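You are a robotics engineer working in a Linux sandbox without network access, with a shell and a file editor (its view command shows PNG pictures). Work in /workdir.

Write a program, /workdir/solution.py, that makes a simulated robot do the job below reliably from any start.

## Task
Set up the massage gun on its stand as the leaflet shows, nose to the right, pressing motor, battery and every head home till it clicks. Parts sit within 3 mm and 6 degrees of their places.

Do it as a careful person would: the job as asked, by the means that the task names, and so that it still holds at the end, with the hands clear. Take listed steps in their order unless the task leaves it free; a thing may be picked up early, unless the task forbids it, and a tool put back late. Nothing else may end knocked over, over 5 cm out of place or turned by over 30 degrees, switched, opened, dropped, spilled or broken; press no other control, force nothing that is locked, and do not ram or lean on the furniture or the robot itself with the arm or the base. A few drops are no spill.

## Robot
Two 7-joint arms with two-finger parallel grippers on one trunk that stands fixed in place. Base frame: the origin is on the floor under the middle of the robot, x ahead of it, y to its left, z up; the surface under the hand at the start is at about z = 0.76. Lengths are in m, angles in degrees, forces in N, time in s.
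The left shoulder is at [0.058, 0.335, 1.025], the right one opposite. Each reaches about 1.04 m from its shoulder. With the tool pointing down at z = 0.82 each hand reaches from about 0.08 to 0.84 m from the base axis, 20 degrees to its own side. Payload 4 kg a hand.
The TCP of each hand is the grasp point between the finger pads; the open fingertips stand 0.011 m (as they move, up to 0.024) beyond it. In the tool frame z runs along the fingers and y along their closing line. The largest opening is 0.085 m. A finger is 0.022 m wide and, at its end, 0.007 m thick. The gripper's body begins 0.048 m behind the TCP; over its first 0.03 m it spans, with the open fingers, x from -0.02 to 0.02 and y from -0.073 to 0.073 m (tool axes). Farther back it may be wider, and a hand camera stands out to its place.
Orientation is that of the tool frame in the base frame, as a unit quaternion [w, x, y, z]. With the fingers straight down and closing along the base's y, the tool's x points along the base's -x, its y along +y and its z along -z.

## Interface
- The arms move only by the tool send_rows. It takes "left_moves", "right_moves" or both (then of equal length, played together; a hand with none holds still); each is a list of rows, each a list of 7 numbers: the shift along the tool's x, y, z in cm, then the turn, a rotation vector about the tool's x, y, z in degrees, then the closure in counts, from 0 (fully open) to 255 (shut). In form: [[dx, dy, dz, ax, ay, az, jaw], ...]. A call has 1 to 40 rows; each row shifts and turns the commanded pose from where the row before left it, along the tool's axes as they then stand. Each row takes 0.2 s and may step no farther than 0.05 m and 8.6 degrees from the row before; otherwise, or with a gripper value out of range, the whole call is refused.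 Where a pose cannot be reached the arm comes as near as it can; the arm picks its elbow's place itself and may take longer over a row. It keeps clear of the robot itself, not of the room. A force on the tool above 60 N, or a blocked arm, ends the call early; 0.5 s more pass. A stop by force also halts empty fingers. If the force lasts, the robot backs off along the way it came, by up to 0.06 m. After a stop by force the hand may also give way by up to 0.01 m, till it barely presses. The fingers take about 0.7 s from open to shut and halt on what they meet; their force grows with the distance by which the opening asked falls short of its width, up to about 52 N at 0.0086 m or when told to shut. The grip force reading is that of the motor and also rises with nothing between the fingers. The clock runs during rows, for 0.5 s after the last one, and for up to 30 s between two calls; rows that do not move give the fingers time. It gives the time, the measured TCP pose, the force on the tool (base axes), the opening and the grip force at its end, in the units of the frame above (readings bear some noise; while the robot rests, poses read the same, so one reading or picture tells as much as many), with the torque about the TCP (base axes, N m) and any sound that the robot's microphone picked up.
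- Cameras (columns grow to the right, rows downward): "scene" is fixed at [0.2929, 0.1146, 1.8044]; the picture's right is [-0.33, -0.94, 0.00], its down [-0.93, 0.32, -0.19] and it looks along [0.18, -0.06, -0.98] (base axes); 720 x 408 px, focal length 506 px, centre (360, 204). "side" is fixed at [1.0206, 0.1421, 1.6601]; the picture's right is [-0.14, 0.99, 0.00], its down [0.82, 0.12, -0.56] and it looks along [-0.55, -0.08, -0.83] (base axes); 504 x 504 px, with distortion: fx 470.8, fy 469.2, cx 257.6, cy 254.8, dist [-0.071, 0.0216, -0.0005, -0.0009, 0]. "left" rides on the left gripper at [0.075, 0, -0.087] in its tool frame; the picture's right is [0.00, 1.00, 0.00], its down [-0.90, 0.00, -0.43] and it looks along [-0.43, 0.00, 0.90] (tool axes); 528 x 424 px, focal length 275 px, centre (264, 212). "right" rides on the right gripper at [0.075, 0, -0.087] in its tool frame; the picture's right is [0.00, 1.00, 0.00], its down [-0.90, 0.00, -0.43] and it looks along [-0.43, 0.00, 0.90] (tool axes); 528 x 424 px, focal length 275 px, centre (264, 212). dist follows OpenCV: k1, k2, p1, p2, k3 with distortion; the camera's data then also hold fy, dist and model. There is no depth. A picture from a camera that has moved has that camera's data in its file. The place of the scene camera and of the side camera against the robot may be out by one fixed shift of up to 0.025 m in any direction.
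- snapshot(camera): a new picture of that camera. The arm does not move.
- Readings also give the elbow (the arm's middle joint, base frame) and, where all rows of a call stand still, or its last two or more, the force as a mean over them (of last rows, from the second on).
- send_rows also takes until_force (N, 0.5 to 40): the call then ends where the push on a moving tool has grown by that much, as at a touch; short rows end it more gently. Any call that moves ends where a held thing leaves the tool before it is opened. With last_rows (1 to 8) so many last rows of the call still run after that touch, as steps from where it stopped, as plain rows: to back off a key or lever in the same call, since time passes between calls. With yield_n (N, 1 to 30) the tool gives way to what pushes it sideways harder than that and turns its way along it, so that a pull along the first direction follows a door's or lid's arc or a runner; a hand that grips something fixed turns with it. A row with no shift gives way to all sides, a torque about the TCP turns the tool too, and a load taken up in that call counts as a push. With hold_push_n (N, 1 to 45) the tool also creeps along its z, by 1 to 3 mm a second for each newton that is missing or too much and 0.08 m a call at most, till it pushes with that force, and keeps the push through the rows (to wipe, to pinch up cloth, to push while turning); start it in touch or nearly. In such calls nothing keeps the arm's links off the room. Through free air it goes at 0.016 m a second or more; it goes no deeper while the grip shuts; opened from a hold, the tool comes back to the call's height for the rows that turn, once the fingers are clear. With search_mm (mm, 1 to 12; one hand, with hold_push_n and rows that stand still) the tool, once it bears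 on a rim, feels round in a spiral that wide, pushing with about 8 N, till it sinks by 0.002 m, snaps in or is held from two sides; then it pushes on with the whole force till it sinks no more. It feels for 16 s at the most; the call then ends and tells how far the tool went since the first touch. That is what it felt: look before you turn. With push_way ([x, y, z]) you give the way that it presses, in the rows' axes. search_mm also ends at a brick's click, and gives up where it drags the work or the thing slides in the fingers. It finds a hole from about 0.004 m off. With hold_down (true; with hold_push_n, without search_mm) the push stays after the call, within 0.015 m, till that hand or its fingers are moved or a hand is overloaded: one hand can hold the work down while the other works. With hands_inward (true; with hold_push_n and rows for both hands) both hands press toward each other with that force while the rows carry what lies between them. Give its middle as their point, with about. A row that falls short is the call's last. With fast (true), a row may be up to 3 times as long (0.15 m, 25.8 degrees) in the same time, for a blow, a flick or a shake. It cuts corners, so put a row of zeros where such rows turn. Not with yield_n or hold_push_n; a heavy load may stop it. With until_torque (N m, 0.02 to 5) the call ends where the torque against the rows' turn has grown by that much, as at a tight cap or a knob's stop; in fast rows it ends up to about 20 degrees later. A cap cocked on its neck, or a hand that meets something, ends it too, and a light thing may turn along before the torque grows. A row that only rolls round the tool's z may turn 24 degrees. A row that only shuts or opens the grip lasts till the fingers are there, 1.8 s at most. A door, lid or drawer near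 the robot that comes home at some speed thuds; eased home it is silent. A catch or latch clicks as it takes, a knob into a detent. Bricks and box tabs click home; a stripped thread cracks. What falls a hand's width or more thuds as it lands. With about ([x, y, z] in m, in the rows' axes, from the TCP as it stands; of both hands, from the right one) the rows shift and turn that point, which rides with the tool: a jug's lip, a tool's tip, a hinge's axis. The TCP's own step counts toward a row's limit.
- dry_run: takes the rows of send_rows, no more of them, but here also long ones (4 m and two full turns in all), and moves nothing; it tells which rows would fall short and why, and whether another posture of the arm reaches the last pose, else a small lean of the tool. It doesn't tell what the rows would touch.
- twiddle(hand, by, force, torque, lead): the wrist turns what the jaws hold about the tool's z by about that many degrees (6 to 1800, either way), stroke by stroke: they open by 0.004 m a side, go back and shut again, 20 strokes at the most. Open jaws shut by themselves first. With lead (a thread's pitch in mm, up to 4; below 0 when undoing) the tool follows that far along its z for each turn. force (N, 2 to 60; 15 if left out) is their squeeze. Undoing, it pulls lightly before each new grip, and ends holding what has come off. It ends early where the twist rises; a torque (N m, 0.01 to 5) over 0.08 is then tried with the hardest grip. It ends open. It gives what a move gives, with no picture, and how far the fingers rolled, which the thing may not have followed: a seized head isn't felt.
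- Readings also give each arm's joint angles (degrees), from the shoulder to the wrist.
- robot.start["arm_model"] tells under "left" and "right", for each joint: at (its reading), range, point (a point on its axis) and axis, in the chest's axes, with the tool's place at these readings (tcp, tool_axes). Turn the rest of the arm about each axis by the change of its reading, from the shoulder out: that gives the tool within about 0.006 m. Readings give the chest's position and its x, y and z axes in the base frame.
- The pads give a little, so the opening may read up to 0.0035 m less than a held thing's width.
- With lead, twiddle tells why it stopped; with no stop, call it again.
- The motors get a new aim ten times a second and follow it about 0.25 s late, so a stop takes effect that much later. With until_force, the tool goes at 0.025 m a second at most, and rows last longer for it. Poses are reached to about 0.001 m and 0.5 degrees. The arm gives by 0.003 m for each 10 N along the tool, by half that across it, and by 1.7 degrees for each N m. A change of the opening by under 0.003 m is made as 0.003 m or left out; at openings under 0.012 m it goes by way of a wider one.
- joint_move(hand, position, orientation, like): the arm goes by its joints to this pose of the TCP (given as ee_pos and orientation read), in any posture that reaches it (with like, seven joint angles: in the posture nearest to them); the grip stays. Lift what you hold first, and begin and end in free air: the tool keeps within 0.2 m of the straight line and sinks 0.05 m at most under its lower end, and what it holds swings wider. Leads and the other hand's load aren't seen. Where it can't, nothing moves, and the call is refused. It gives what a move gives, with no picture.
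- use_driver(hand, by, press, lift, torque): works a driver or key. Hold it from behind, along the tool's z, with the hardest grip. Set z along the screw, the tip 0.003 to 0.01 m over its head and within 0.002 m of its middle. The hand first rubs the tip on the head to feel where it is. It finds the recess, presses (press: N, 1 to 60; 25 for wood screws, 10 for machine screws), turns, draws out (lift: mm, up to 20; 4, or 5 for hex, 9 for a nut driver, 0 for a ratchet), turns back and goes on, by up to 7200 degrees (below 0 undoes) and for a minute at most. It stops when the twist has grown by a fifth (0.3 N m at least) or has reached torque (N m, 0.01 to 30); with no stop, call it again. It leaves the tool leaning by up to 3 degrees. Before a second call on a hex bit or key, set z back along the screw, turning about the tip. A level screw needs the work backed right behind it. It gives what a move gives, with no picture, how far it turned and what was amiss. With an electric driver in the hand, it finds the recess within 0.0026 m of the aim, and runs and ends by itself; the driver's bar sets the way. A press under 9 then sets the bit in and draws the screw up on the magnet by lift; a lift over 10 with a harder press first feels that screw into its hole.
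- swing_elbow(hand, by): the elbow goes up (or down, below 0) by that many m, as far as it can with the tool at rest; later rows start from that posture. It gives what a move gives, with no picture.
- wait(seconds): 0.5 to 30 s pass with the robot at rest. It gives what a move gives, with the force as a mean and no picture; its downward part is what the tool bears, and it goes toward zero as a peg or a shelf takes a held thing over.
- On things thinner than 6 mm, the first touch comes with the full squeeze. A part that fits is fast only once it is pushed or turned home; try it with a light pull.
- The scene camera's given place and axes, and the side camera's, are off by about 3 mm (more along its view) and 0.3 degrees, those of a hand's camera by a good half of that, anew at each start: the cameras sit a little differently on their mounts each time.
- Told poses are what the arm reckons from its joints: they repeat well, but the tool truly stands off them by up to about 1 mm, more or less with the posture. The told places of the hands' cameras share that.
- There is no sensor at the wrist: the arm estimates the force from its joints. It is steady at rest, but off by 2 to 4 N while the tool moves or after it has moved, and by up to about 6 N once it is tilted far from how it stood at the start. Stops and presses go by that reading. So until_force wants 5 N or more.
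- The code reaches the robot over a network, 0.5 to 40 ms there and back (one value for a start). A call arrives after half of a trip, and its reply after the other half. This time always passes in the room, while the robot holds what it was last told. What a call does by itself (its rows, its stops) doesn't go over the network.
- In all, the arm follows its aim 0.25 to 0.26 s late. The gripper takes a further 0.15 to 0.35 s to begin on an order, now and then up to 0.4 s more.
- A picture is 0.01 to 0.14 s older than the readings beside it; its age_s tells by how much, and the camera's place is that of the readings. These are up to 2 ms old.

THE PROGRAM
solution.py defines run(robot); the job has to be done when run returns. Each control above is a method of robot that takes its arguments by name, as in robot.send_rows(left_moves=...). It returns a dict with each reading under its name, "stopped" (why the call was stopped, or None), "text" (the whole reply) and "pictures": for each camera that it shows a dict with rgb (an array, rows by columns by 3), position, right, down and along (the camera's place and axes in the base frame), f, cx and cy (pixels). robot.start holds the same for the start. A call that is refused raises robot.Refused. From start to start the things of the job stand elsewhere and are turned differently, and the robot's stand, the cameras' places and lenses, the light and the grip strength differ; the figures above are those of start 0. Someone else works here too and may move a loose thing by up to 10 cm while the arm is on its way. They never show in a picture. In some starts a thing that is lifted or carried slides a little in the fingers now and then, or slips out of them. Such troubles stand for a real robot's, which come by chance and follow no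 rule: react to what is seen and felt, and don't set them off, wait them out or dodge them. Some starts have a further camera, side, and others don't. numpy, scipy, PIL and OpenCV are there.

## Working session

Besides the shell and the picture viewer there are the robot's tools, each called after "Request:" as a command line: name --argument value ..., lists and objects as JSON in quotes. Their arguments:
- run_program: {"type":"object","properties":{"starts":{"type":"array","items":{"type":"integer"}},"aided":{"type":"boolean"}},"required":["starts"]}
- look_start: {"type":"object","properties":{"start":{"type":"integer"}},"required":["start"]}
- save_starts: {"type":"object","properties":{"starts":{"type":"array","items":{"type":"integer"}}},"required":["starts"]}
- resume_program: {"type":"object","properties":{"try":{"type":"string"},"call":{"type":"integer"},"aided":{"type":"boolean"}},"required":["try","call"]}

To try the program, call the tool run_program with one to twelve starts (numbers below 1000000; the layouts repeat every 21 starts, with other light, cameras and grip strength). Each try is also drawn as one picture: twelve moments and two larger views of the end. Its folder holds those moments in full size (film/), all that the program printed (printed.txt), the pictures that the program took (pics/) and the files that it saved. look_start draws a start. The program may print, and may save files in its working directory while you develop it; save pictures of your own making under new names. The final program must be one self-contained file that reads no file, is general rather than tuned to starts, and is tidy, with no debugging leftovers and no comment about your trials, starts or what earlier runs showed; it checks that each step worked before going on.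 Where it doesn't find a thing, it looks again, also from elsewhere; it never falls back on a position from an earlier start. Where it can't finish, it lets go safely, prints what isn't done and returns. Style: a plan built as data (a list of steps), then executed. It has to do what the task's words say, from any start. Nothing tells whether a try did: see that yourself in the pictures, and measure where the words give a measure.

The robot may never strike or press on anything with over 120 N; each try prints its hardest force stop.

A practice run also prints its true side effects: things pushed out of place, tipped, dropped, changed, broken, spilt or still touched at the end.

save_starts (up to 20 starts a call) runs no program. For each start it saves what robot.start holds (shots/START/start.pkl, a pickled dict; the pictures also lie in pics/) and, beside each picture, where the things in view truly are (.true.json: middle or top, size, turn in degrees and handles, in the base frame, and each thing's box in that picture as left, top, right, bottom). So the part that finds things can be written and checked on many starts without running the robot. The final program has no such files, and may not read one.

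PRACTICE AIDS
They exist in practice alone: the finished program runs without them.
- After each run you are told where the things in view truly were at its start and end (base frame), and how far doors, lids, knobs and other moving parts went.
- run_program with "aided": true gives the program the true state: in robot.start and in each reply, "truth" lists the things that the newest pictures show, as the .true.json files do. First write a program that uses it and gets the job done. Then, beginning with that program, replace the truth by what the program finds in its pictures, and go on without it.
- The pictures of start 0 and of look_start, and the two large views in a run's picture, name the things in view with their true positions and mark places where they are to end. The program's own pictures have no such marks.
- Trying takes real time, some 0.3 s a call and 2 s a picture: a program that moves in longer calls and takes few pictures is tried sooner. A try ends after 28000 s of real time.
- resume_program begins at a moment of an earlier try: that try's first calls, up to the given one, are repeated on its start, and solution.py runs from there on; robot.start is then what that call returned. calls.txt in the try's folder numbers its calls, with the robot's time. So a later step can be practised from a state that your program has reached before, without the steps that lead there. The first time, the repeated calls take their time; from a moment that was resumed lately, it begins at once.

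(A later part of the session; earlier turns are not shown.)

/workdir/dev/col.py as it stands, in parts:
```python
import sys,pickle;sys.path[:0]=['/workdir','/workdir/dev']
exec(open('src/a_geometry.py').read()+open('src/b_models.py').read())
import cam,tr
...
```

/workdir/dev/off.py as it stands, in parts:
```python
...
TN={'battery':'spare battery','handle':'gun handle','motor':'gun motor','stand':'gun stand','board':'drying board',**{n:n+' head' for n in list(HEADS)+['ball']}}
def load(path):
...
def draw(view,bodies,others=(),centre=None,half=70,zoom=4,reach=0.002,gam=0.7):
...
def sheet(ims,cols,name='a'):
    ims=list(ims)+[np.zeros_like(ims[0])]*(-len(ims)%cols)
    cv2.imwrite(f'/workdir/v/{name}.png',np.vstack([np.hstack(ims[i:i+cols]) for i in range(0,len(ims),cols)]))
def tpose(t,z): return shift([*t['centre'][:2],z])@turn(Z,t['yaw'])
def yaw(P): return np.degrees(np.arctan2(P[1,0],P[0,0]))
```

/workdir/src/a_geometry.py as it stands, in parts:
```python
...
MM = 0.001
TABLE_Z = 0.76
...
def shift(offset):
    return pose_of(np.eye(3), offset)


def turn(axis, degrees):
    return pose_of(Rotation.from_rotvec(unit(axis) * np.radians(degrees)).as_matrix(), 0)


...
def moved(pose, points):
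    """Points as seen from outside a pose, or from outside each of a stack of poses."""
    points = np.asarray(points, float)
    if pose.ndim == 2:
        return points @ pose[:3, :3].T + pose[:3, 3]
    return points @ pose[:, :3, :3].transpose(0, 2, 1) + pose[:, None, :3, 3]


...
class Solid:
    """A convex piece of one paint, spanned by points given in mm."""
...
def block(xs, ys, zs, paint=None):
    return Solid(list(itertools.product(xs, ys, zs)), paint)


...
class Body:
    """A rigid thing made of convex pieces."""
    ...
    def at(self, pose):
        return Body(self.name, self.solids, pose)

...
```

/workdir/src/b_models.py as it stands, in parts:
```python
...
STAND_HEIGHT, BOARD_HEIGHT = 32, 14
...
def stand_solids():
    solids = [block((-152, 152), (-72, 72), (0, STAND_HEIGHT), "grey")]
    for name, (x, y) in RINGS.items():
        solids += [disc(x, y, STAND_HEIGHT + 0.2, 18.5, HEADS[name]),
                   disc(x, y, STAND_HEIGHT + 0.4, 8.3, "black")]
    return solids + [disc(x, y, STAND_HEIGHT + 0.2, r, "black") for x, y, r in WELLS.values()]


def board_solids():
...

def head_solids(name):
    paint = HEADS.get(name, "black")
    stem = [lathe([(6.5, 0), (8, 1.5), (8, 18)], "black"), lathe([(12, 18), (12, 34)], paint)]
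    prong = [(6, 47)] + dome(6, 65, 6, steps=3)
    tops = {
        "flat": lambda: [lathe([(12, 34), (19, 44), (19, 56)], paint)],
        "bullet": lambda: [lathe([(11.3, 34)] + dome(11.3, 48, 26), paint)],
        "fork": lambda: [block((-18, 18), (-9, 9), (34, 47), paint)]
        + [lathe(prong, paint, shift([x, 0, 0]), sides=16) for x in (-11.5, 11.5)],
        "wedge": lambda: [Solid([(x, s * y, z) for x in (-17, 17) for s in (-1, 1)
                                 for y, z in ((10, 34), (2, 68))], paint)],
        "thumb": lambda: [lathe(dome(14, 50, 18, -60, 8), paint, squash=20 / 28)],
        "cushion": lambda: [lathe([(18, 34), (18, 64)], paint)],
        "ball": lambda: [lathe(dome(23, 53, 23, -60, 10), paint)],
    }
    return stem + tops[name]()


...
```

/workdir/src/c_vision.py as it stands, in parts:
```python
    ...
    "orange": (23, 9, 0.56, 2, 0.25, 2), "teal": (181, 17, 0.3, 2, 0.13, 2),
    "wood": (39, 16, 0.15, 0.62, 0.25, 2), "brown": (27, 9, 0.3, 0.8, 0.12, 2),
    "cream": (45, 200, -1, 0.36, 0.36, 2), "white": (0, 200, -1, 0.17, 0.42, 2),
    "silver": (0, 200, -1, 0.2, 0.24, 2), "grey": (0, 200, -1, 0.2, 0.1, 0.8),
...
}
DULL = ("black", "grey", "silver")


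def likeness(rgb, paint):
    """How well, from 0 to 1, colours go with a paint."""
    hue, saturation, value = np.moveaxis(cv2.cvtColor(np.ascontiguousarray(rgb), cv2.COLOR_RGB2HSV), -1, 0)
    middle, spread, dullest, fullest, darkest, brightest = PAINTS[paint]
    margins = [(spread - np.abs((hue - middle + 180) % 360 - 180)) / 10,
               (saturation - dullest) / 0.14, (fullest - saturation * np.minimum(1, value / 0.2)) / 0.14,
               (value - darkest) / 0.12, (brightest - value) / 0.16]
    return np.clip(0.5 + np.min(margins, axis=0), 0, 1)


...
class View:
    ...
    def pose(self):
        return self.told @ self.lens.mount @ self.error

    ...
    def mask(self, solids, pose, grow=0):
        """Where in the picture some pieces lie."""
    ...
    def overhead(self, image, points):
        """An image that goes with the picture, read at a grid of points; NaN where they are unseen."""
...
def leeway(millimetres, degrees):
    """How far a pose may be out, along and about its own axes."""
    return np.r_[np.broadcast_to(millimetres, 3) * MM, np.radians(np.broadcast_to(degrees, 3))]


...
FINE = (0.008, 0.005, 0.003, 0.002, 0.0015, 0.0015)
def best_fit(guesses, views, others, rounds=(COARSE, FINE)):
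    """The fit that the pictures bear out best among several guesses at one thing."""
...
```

View /workdir/v/a.png

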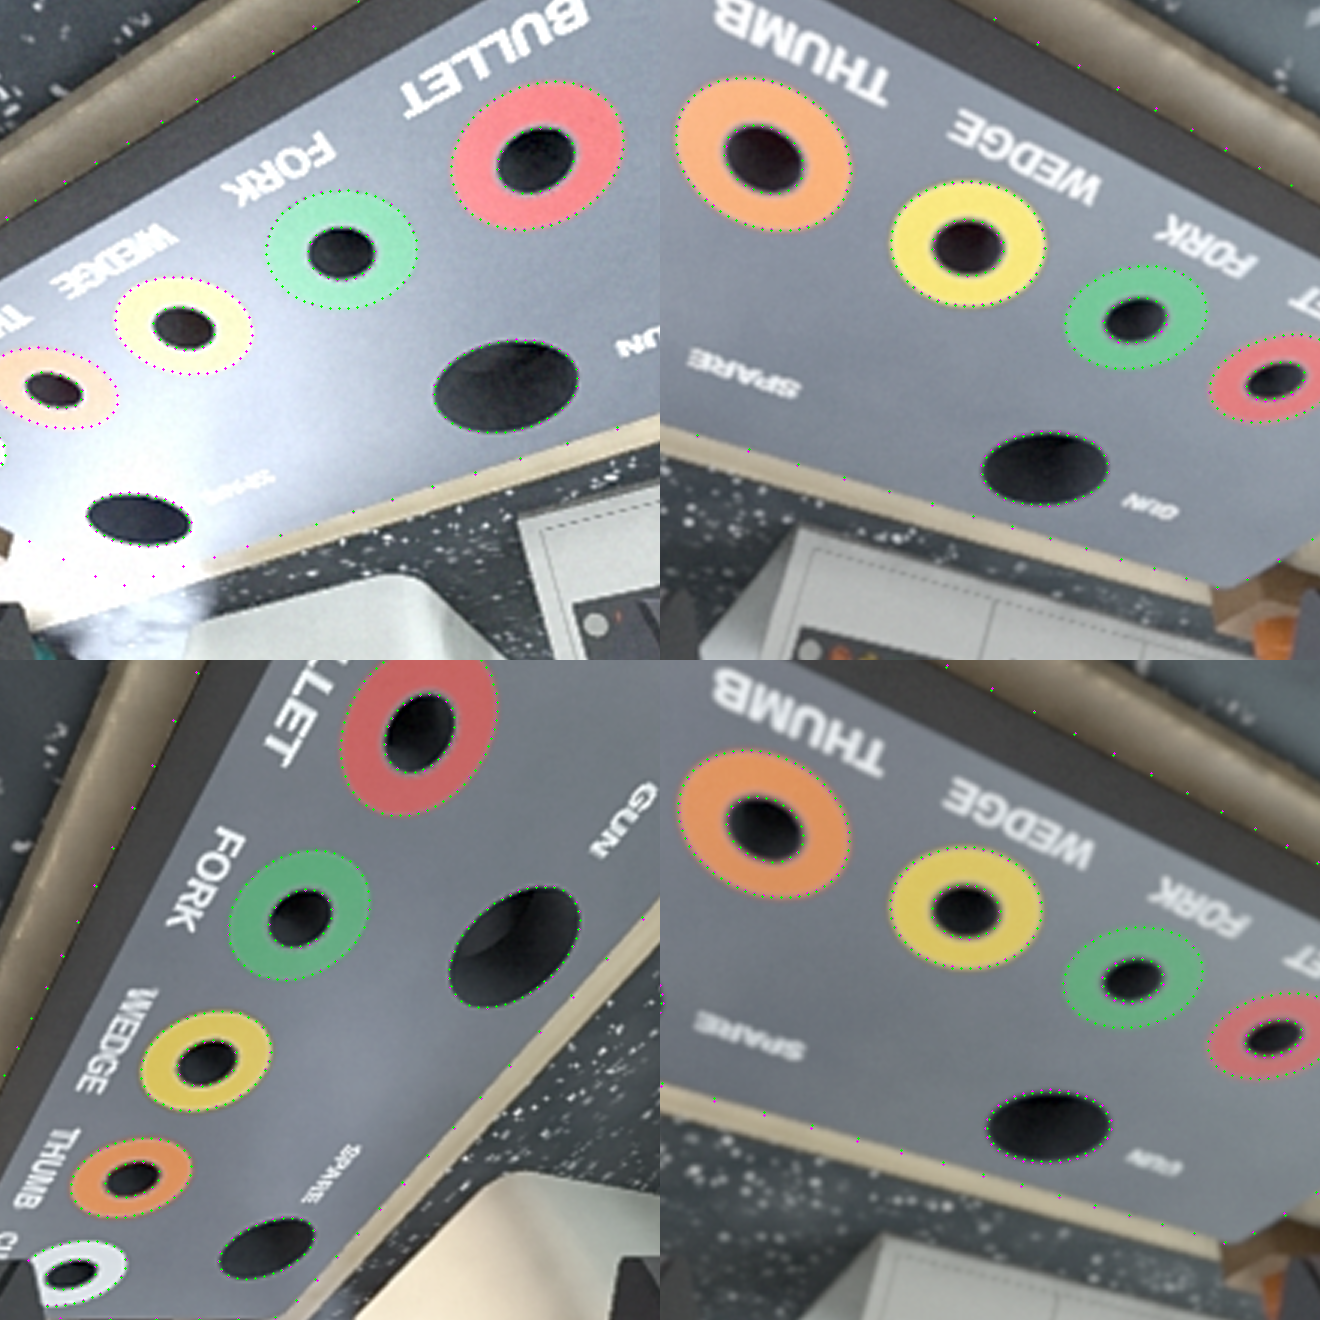

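```bash
cd /workdir/src && python3 - <<'EOF'
s=open('b_models.py').read()
s=s.replace('block((-152, 152), (-72, 72), (0, STAND_HEIGHT), "grey")','block((-151.7, 151.7), (-71.7, 71.7), (0, STAND_HEIGHT), "grey")')
s=s.replace('''def head_solids(name):''','''def rounded(levels, paint):
    """A piece with round corners from (half length, half width, corner radius, height) levels."""
    return Solid([(sx * (x - r + r * np.cos(a)), sy * (y - r + r * np.sin(a)), z) for x, y, r, z in levels
                  for sx in (-1, 1) for sy in (-1, 1) for a in np.linspace(0, np.pi / 2, 5)], paint)


def box_solids():
    return [rounded([(116, 78, 26, 0), (127, 89, 28, 160)], "cream"),
            rounded([(136, 98, 36, 160), (136, 98, 36, 177)], "cream"),
            block((-153, 153), (-40, 40), (132, 170))]


def leaflet_solids():
    return [Solid([(x, y + t, z) for x in (-210, 210) for y, z in ((-96, 0), (0, 265)) for t in (0, 2)], "cream"),
            Solid([(x, y, z) for x in (-209, 209) for y, z in ((-94, 0), (2, 264), (97, 0))])]


def head_solids(name):''')
open('b_models.py','w').write(s)
s=open('c_vision.py').read()
s+='''CELL = 0.005
GRID = np.stack(np.meshgrid(np.arange(0.3, 1.15, CELL), np.arange(-0.75, 0.8, CELL), [0.0], indexing="ij"), -1)[:, :, 0]


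def paint_maps(views, paint, heights, ignore=()):
    """For each height, a map of how well the views agree on a paint; that of known bodies is left out."""
    layers = []
    for view in views:
        image = likeness(cv2.blur(view.rgb * view.lens.gains, (2, 2)), paint)
        for body in ignore:
            image[view.mask([s for s in body.solids if s.paint == paint], body.pose, 1)] = 0
        points = np.concatenate([GRID + height * Z for height in heights])
        layers.append(view.overhead(image, points).reshape(len(heights), *GRID.shape[:2]))
    return (np.nansum(layers, 0) / np.maximum(np.isfinite(layers).sum(0), min(2, len(views)))).astype(np.float32)


def peaks(scores, count, spacing):
    """The layer and the place of the highest points in a stack of maps."""
    scores = scores.copy()
    for _ in range(count):
        layer, i, j = np.unravel_index(scores.argmax(), scores.shape)
        if scores[layer, i, j] < 0.1:
            return
        yield layer, GRID[i, j]
        scores[:, np.linalg.norm(GRID - GRID[i, j], axis=-1) < spacing] = 0


def search(views, body, pieces, base, headings, ignore=()):
    """Likely poses of a large upright body that stands at a known height, by the paints of some pieces."""
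    size = int(np.linalg.norm(body.high[:2]) / CELL) + 8
    offsets = np.stack(np.meshgrid(*[np.arange(-size, size + 1) * CELL] * 2, [0.0], indexing="ij"), -1)[:, :, 0]
    scores = np.zeros((len(headings), *GRID.shape[:2]), np.float32)
    for solid in pieces:
        low, high = solid.low[2], solid.high[2]
        levels = np.arange(high - min(0.01, (high - low) / 2), low, -0.06)
        for level, layer in zip(levels, paint_maps(views, solid.paint, base + levels, ignore)):
            for score, heading in zip(scores, headings):
                local = offsets @ turn(Z, heading)[:3, :3] + level * Z
                gaps = (local @ solid.normals.T + solid.offsets)[..., np.abs(solid.normals[:, 2]) < 0.9].max(-1)
                inner, outer = (gaps < 0.003) & (gaps > -0.025), (gaps > 0.003) & (gaps < 0.025)
                kernel = (inner / inner.sum() - outer / outer.sum()) / len(levels) / len(pieces)
                score += cv2.filter2D(layer, -1, kernel.astype(np.float32))
    return [body.at(shift(place + base * Z) @ turn(Z, headings[i])) for i, place in peaks(scores, 4, 0.02)]


def sightings(views, paint, ignore, count):
    """Points where the views agree on a patch of a paint about as large as a part."""
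    heights = TABLE_Z + np.arange(0.012, 0.2, 0.012)
    scores = np.array([cv2.GaussianBlur(layer, (0, 0), 0.007 / CELL) - cv2.GaussianBlur(layer, (0, 0), 0.03 / CELL)
                       for layer in paint_maps(views, paint, heights, ignore)])
    return [place + heights[i] * Z for i, place in peaks(scores, count, 0.03)]


def heaps(views, board):
    """Large coloured things beside the board, such as cloth, as blocks to keep off."""
    found = []
    for paint in ("red", "blue", "green"):
        patches = (paint_maps(views, paint, [TABLE_Z + 0.03])[0] > 0.55).astype(np.uint8)
        patches[board.gaps((GRID + (TABLE_Z + 0.005) * Z).reshape(-1, 3), 0.01).reshape(patches.shape) < 0] = 0
        count, labels = cv2.connectedComponents(cv2.morphologyEx(patches, cv2.MORPH_OPEN, np.ones((3, 3))))
        for cells in (GRID[labels == label] / MM for label in range(1, count)):
            if len(cells) * CELL ** 2 > 0.006:
                middle = cells.mean(0)
                points = np.vstack([cells, cells + 70 * Z, middle + 0.7 * (cells - middle) + 115 * Z])
                found.append(Body(f"heap {len(found)}", [Solid(points)], shift(TABLE_Z * Z)))
    return found


'''
open('c_vision.py','w').write(s)
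EOF
cd /workdir; cat > dev/t4.py <<'EOF'
exec(open('/workdir/dev/off.py').read())
ims=[]
WIDE=(0.04,0.025,0.016)
for s in (0,1,2,4):
    rig,V,T=load(f'runs/009_start{s}/log.pkl')
    vs=[v for v in V if v.tag=='survey'];W=[]
    for name,solids,idx,base,hs,give in (('stand',stand_solids(),[1,3,5,7,9,11],.774,np.arange(0,360,5),leeway((15,15,0.3),(0.05,0.05,10))),
        ('board',board_solids(),[0],.76,np.arange(-180,0,3),leeway((15,15,0.3),(0.05,0.05,10))),('box',box_solids(),[0,1],.76,np.arange(-90,90,6),leeway((15,15,0.3),(0.05,0.05,10))),('leaflet',leaflet_solids(),[0],.76,np.arange(-150,-30,4),leeway((15,15,0.3),(0.05,0.05,10)))):
        t=time.time();b=Body(name,solids)
        G=search(vs,b,[solids[i] for i in idx],base,hs,W);t1=time.time()-t
        f=best_fit([(g,give) for g in G],vs,W,(WIDE,FINE[:4]))
        W.append(f.body)
        tt=T.get({'box':'A-marked box','leaflet':'massage gun leaflet'}.get(name) or TN[name],{})
        print(s,name,round(t1,1),round(time.time()-t,1),'q',round(f.quality,2),G[0].pose[:2,3]*1000,yaw(G[0].pose),'->',f.body.pose[:3,3]*1000,round(yaw(f.body.pose),1),tt.get('centre'),tt.get('yaw'))
    H=heaps(vs,W[1]);print([(h.low,h.high) for h in H])
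    if s==4: ims=[draw(v,W,centre=v.eye+v.pose[:3,2],half=215,zoom=2,reach=0.006)[:600] for v in (vs[1],vs[3],vs[4],[v for v in V if v.tag=='spare battery'][0])]
sheet(ims,2)
EOF
python3 dev/t4.py
```

```text
0 stand 1.3 2.0 q 0.74 [550.  40.] -95.0 -> [552.95  42.53 773.65] -90.9 [0.552, 0.041, 0.79] -91.0
0 board 0.2 0.8 q -0.15 [575.  40.] -89.99999999999999 -> [577.31  42.19 760.  ] -90.9 [0.576, 0.041, 0.779] -91.0
0 box 0.4 0.7 q 0.18 [ 885. -120.] 0.0 -> [ 875.91 -123.17  759.89] -0.1 [0.873, -0.124, 0.848] 0.0
0 leaflet 0.5 0.7 q -0.66 [560.  80.] -89.99999999999999 -> [562.69  36.5  760.11] -91.0 [0.853, 0.249, 0.893] -86.0
[(array([0.49, 0.38, 0.  ]), array([0.72, 0.59, 0.12]))]
1 stand 1.3 1.9 q 0.54 [610. -30.] -90.00000000000001 -> [608.75 -29.7  774.17] -88.6 [0.608, -0.027, 0.79] -89.0
1 board 0.2 0.8 q -0.16 [630. -30.] -89.99999999999999 -> [633.52 -28.63 760.04] -88.5 [0.633, -0.027, 0.779] -89.0
1 box 0.4 0.7 q -0.72 [ 590. -410.] -12.0 -> [ 589.7  -430.94  760.01] -0.0 [0.923, -0.174, 0.848] 0.0
1 leaflet 0.5 0.7 q -0.67 [ 620. -115.] -86.0 -> [614.55  89.33 760.02] -89.1 [0.888, 0.179, 0.893] -92.0
[(array([0.54, 0.33, 0.  ]), array([0.77, 0.57, 0.12]))]
2 stand 1.4 2.1 q 0.76 [555. -30.] -100.0 -> [557.31 -28.67 773.43] -98.2 [0.556, -0.028, 0.79] -98.0
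2 board 0.3 0.8 q -0.15 [595. -15.] -89.99999999999999 -> [594.5  -13.91 759.64] -89.1 [0.594, -0.013, 0.779] -89.0
2 box 0.4 0.7 q 0.44 [ 880. -175.] 0.0 -> [ 873.91 -173.72  759.83] 0.2 [0.873, -0.174, 0.848] 0.0
2 leaflet 0.5 0.8 q -0.6 [575. 155.] -89.99999999999999 -> [577.44 175.19 760.11] -89.5 [0.852, 0.177, 0.893] -87.0
[(array([0.49, 0.33, 0.  ]), array([0.72, 0.55, 0.12]))]
4 stand 1.4 2.1 q 0.69 [610. -50.] -85.00000000000001 -> [610.55 -51.04 773.47] -87.6 [0.61, -0.052, 0.79] -88.0
4 board 0.2 0.8 q -0.13 [635. -50.] -87.0 -> [634.55 -49.31 759.7 ] -87.6 [0.635, -0.051, 0.779] -88.0
4 box 0.4 0.7 q 0.38 [ 920. -200.] 0.0 -> [ 917.78 -196.22  759.9 ] 2.5 [0.92, -0.197, 0.848] 2.0
4 leaflet 0.5 0.7 q -0.75 [615. 130.] -89.99999999999999 -> [615.05 101.99 759.99] -87.1 [0.91, 0.213, 0.893] -90.0
[(array([0.54, 0.33, 0.  ]), array([0.77, 0.56, 0.12]))]
```

View /workdir/v/a.png

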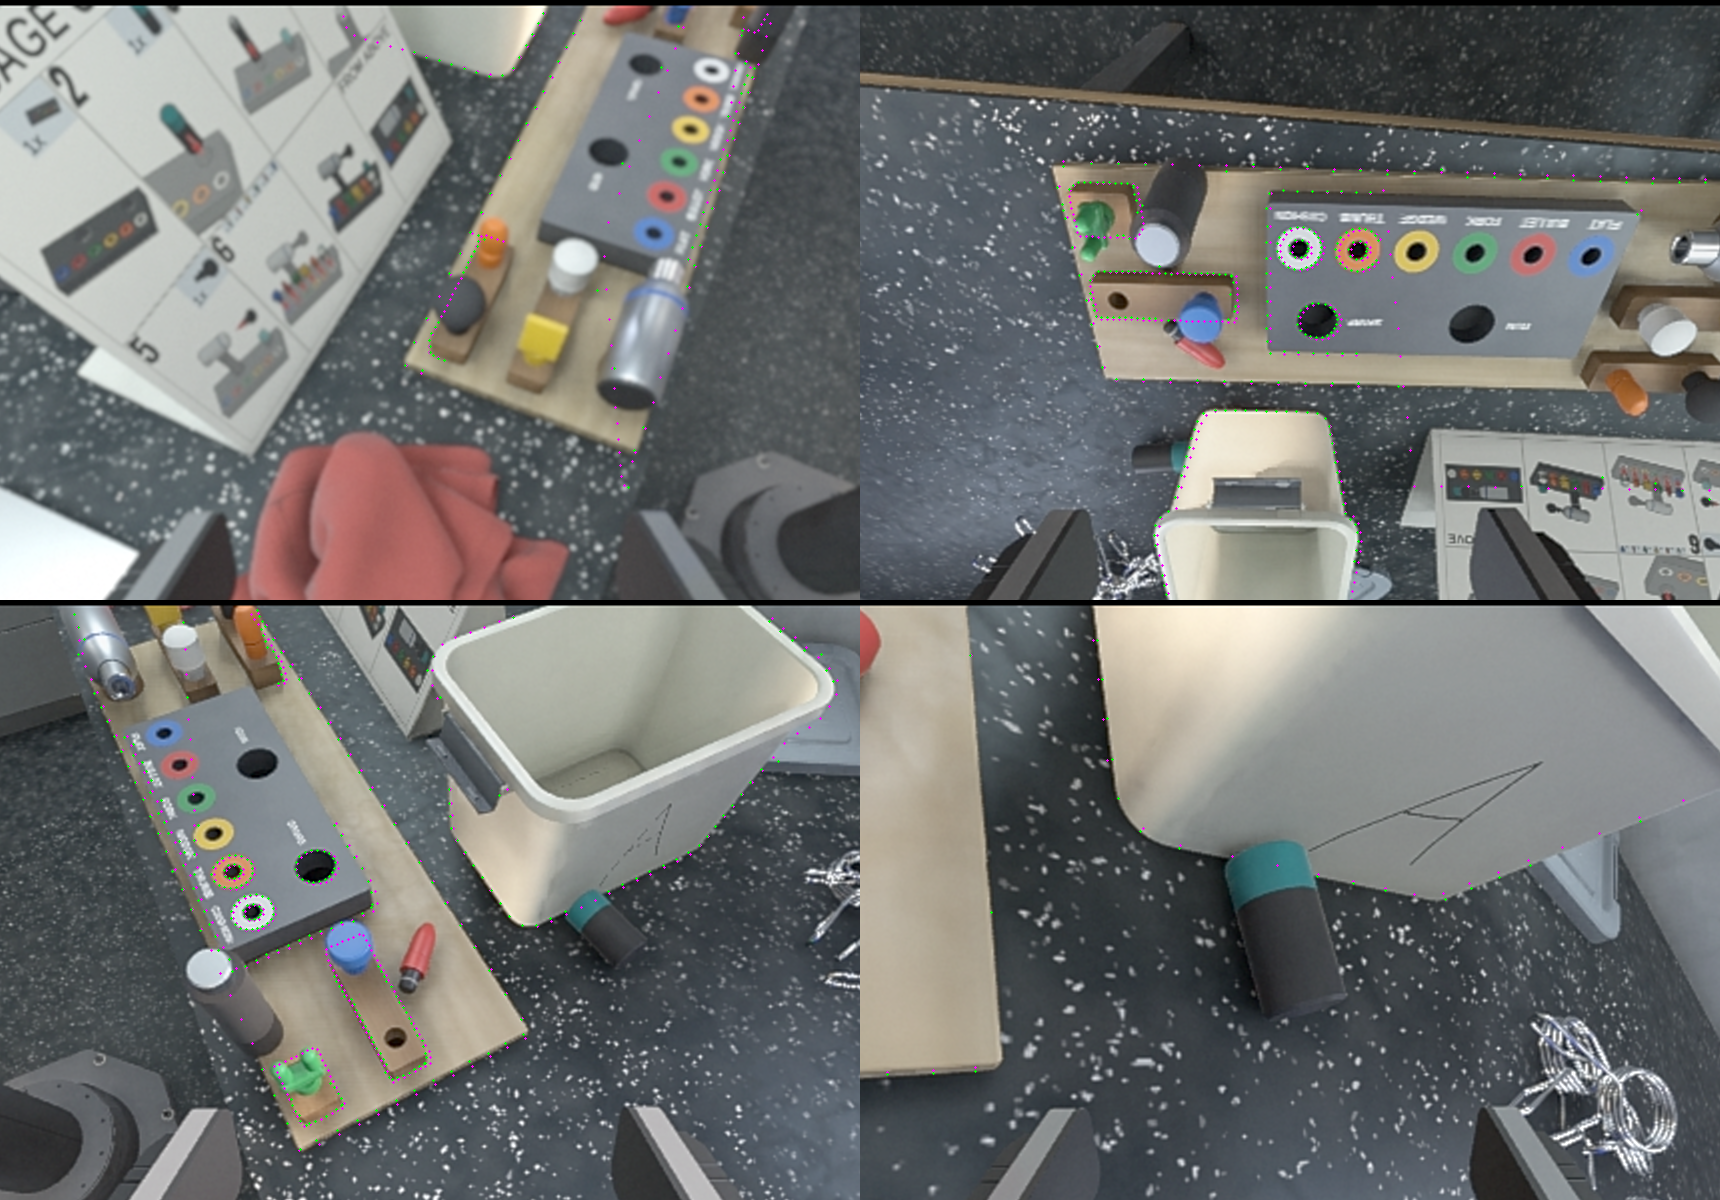

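```bash
cd /workdir/src && python3 - <<'EOF'
s=open('b_models.py').read()
s=s.replace('"brown"','"wood"')
a=s.index('def leaflet_solids');b=s.index('def head_solids')
s=s[:a]+'''def leaflet_solids():
    return [Solid([(x, y, z) for x in (-210, 210) for y, z in ((-96, 0), (0, 265), (96, 0))], "cream")]


'''+s[b:]
open('b_models.py','w').write(s)
s=open('c_vision.py').read()
s=s.replace('''"wood": (39, 16, 0.15, 0.62, 0.25, 2), "brown": (27, 9, 0.3, 0.8, 0.12, 2),
    "cream": (45, 200, -1, 0.36, 0.36, 2),''','''"wood": (36, 18, 0.15, 0.7, 0.16, 2),
    "cream": (45, 200, -1, 0.36, 0.4, 2),''')
s=s.replace('''        for body in ignore:
            image[view.mask([s for s in body.solids if s.paint == paint], body.pose, 1)] = 0
''','''        for body in ignore:
            image[view.mask([s for s in body.solids if s.paint in LOOK_ALIKES.get(paint, [paint])], body.pose, 1)] = 0
''')
s=s.replace('''DULL = ("black", "grey", "silver")
''','''DULL = ("black", "grey", "silver")
PALE = ("white", "silver", "grey", "cream", "wood")
LOOK_ALIKES = {"white": ("white", "silver", "cream"), "silver": ("white", "silver", "cream"), "cream": PALE}
STAND_TINT = (0.95, 0.99, 1.06)
''')
s+='''def balance(views, stand):
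    """Sets each camera's colour gains by the grey of the stand."""
    spots = moved(stand.pose, [(x * MM, 0, STAND_HEIGHT * MM) for x in range(-140, 141, 10)])
    for lens in {view.lens for view in views}:
        lens.gains = np.ones(3, np.float32)
        greys = np.vstack([view.overhead(view.rgb, spots[None])[0] for view in views if view.lens is lens])
        greys = greys[(greys.max(1) < 0.9) & (greys.min(1) > 0.1)]
        if len(greys) > 10:
            lens.gains = np.float32(STAND_TINT / np.median(greys / greys.mean(1, keepdims=True), axis=0))


'''
open('c_vision.py','w').write(s)
EOF
cd /workdir; sed -i 's/        W.append(f.body)/        W.append(f.body)\n        if name=="stand": balance(vs,f.body);print([l.gains for l in rig.lenses.values()])/' dev/t4.py; python3 dev/t4.py | grep -v stand
```

```text
[array([1.02, 1.01, 0.97], dtype=float32), array([0.99, 0.99, 1.02], dtype=float32)]
0 board 0.3 0.8 q -0.0 [575.  40.] -89.99999999999999 -> [579.04  41.91 759.99] -91.0 [0.576, 0.041, 0.779] -91.0
0 box 0.5 0.8 q 0.24 [ 890. -120.] 0.0 -> [ 875.63 -123.2   759.9 ] -0.1 [0.873, -0.124, 0.848] 0.0
0 leaflet 0.6 0.8 q -0.15 [ 705. -485.] -34.00000000000001 -> [858.79 251.77 760.03] -86.8 [0.853, 0.249, 0.893] -86.0
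[(array([0.49, 0.38, 0.  ]), array([0.72, 0.59, 0.12]))]
[array([1.05, 1.01, 0.95], dtype=float32), array([1.06, 1.  , 0.95], dtype=float32)]
1 board 0.3 0.7 q 0.35 [630. -30.] -89.99999999999999 -> [633.42 -27.95 760.1 ] -88.6 [0.633, -0.027, 0.779] -89.0
1 box 0.5 0.8 q -0.03 [ 885. -205.] -89.99999999999999 -> [ 923.58 -174.5   760.08] -0.3 [0.923, -0.174, 0.848] 0.0
1 leaflet 0.6 0.8 q 0.12 [ 700. -505.] -34.00000000000001 -> [890.21 176.71 760.03] -92.0 [0.888, 0.179, 0.893] -92.0
[(array([0.53, 0.33, 0.  ]), array([0.77, 0.57, 0.12]))]
[array([0.94, 0.99, 1.07], dtype=float32), array([0.96, 0.98, 1.06], dtype=float32)]
2 board 0.3 0.7 q 0.2 [595. -15.] -89.99999999999999 -> [594.53 -15.11 759.79] -89.2 [0.594, -0.013, 0.779] -89.0
2 box 0.4 0.7 q 0.43 [ 880. -175.] 0.0 -> [ 873.86 -173.64  759.83] 0.2 [0.873, -0.174, 0.848] 0.0
2 leaflet 0.5 0.7 q -0.63 [690. 145.] -86.0 -> [695.92 119.73 760.02] -85.4 [0.852, 0.177, 0.893] -87.0
[(array([0.49, 0.34, 0.  ]), array([0.72, 0.55, 0.12]))]
[array([1.03, 0.99, 0.98], dtype=float32), array([1.04, 0.99, 0.98], dtype=float32)]
4 board 0.3 0.7 q 0.36 [635. -50.] -87.0 -> [634.66 -48.69 759.77] -87.6 [0.635, -0.051, 0.779] -88.0
4 box 0.4 0.7 q 0.39 [ 920. -200.] 0.0 -> [ 917.73 -196.36  759.85] 2.5 [0.92, -0.197, 0.848] 2.0
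4 leaflet 0.5 0.7 q 0.12 [910. 215.] -89.99999999999999 -> [911.64 214.8  759.96] -89.7 [0.91, 0.213, 0.893] -90.0
[(array([0.54, 0.33, 0.  ]), array([0.77, 0.57, 0.12]))]
```

```bash
cd /workdir; cat > dev/t5.py <<'EOF'
exec(open('/workdir/dev/off.py').read())
ims=[]
for s in (0,1,2):
    rig,V,T=load(f'runs/009_start{s}/log.pkl')
    vs=[v for v in V if v.tag=='survey']
    W=[Body('stand',stand_solids(),tpose(T['gun stand'],.774)),Body('b',board_solids(),tpose(T['drying board'],.76))]
    balance(vs,W[0])
    M=paint_maps(vs,'cream',[.77,.85,.93,1.0],W)
    ims+=[cv2.cvtColor((m[::-1,::-1]*255).astype(np.uint8),cv2.COLOR_GRAY2BGR) for m in M]
    if s==1: row=np.hstack([cv2.resize(np.vstack([(v.rgb[:,:,::-1]*255).astype(np.uint8),cv2.cvtColor((likeness(v.rgb*v.lens.gains,'cream')*255).astype(np.uint8),cv2.COLOR_GRAY2BGR)]),(310,498)) for v in (vs[0],vs[3],vs[4],vs[5])])
sheet(ims,4);a=cv2.imread('v/a.png');cv2.imwrite('v/a.png',np.vstack([a,row]))
EOF
python3 dev/t5.py
```

```text
(no output)
```

View /workdir/v/a.png

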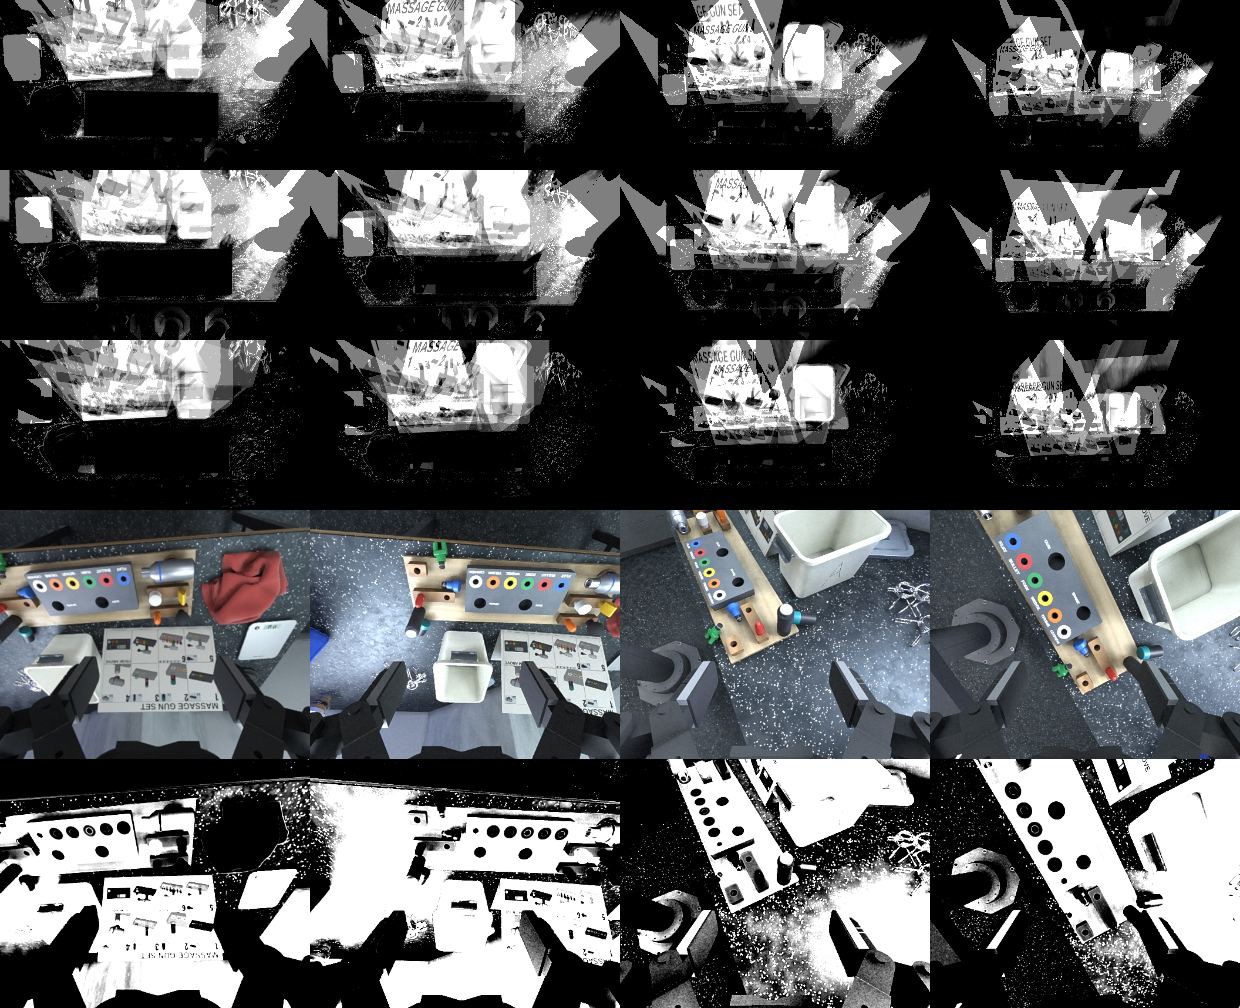

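```bash
cd /workdir; cat > dev/t6.py <<'EOF'
exec(open('/workdir/dev/off.py').read())
for s,bx,lf in ((0,(.875,-.123,0),(.855,.25,-86)),(1,(.923,-.174,0),(.889,.178,-92)),(2,(.874,-.174,0),(.853,.177,-87)),(4,(.918,-.196,2.5),(.911,.214,-90))):
    rig,V,T=load(f'runs/009_start{s}/log.pkl')
    vs=[v for v in V if v.tag=='survey']
    W=[Body('stand',stand_solids(),tpose(T['gun stand'],.774)),Body('b',board_solids(),tpose(T['drying board'],.76)),Body('box',box_solids()[:2],shift([*bx[:2],.76])@turn(Z,bx[2])),Body('leaf',leaflet_solids(),shift([*lf[:2],.76])@turn(Z,lf[2])),Body('tab',[block((450,720),(-900,-450),(-1,0))],shift([0,0,.76]))]
    balance(vs,W[0])
    for b in W[1:]:
        C=[]
        for v in vs:
            m=v.mask(b.solids,b.pose)
            for o in v.robot_parts+[w for w in W[:3] if w is not b and not (b.name=='box')]: m&=~v.mask(o.solids,o.pose,3)
            C.append((cv2.blur(v.rgb,(2,2))*v.lens.gains)[m])
        C=np.vstack(C);C=C[C.max(1)>0.35];w=((C[:,0]+C[:,1])/2-C[:,2])/C.max(1)
        print(s,b.name,len(C),np.percentile(w,[3,10,25,50,75,90,97]),np.percentile(C.max(1),[10,50,90]))
EOF
python3 dev/t6.py
```

```text
0 b 100893 [-0.26  0.01  0.18  0.23  0.26  0.3   0.4 ] [0.43 0.64 0.91]
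0 box 78580 [-0.02  0.01  0.05  0.08  0.11  0.14  0.17] [0.57 0.89 0.99]
0 leaf 118917 [0.01 0.05 0.07 0.08 0.09 0.1  0.11] [0.41 0.65 0.71]
0 tab 14144 [-0.18 -0.17 -0.16 -0.14 -0.12 -0.09 -0.06] [0.36 0.4  0.59]
1 b 98464 [-0.09  0.04  0.18  0.21  0.24  0.29  0.4 ] [0.45 0.7  0.96]
1 box 68206 [-0.02  0.03  0.06  0.07  0.09  0.11  0.13] [0.58 0.8  1.05]
1 leaf 120672 [-0.    0.03  0.05  0.06  0.07  0.07  0.09] [0.45 0.73 0.79]
1 tab 25972 [-0.15 -0.14 -0.13 -0.12 -0.1  -0.06  0.03] [0.38 0.46 0.68]
2 b 100287 [-0.2  -0.03  0.17  0.21  0.24  0.29  0.4 ] [0.41 0.54 0.72]
2 box 81802 [-0.02  0.01  0.06  0.09  0.11  0.13  0.15] [0.45 0.65 0.84]
2 leaf 113186 [-0.06 -0.02 -0.01 -0.    0.01  0.02  0.03] [0.45 0.57 0.64]
2 tab 1903 [-0.13 -0.11 -0.1  -0.08 -0.07 -0.06 -0.06] [0.36 0.42 0.61]
4 b 90362 [-0.11 -0.    0.19  0.22  0.24  0.28  0.41] [0.4  0.58 0.72]
4 box 65951 [0.   0.04 0.08 0.13 0.15 0.17 0.19] [0.43 0.62 0.97]
4 leaf 115674 [-0.02  0.02  0.04  0.05  0.05  0.05  0.07] [0.42 0.67 0.75]
4 tab 2917 [-0.1  -0.09 -0.08 -0.06 -0.03  0.28  0.31] [0.36 0.42 0.56]
```

```bash
cd /workdir/src && python3 - <<'EOF'
s=open('c_vision.py').read()
s=s.replace('''    return np.clip(0.5 + np.min(margins, axis=0), 0, 1)
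''','''    if paint == "cream":
        margins.append(((rgb[..., :2].mean(-1) - rgb[..., 2]) / (value + 0.01) + 0.035) / 0.04)
    return np.clip(0.5 + np.min(margins, axis=0), 0, 1)
''')
s=s.replace('"cream": (45, 200, -1, 0.36, 0.4, 2)','"cream": (0, 200, -1, 0.36, 0.33, 2)')
s=s.replace("peaks(scores, 4, 0.02)","peaks(scores, 8, 0.025)")
open('c_vision.py','w').write(s)
EOF
cd /workdir; python3 dev/t4.py | grep -E "box|leaf"
```

```text
0 box 0.5 0.9 q 0.4 [ 885. -125.] 0.0 -> [ 875.46 -123.25  759.89] -0.1 [0.873, -0.124, 0.848] 0.0
0 leaflet 0.5 0.9 q -0.17 [850. 255.] -86.0 -> [858.62 251.74 760.03] -86.8 [0.853, 0.249, 0.893] -86.0
1 box 0.5 0.9 q 0.51 [ 920. -175.] 0.0 -> [ 922.65 -174.53  760.19] -0.1 [0.923, -0.174, 0.848] 0.0
1 leaflet 0.5 0.8 q 0.13 [890. 180.] -94.0 -> [890.04 176.66 760.03] -92.0 [0.888, 0.179, 0.893] -92.0
2 box 0.5 0.8 q 0.51 [ 885. -175.] 0.0 -> [ 873.87 -173.73  759.84] 0.1 [0.873, -0.174, 0.848] 0.0
2 leaflet 0.5 0.8 q 0.07 [690. 145.] -86.0 -> [853.25 176.82 760.01] -87.1 [0.852, 0.177, 0.893] -87.0
4 box 0.5 0.9 q 0.54 [ 920. -200.] 6.000000000000001 -> [ 917.69 -196.31  759.86] 2.4 [0.92, -0.197, 0.848] 2.0
4 leaflet 0.5 0.8 q 0.15 [910. 215.] -89.99999999999999 -> [911.63 214.74 759.95] -89.7 [0.91, 0.213, 0.893] -90.0
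```

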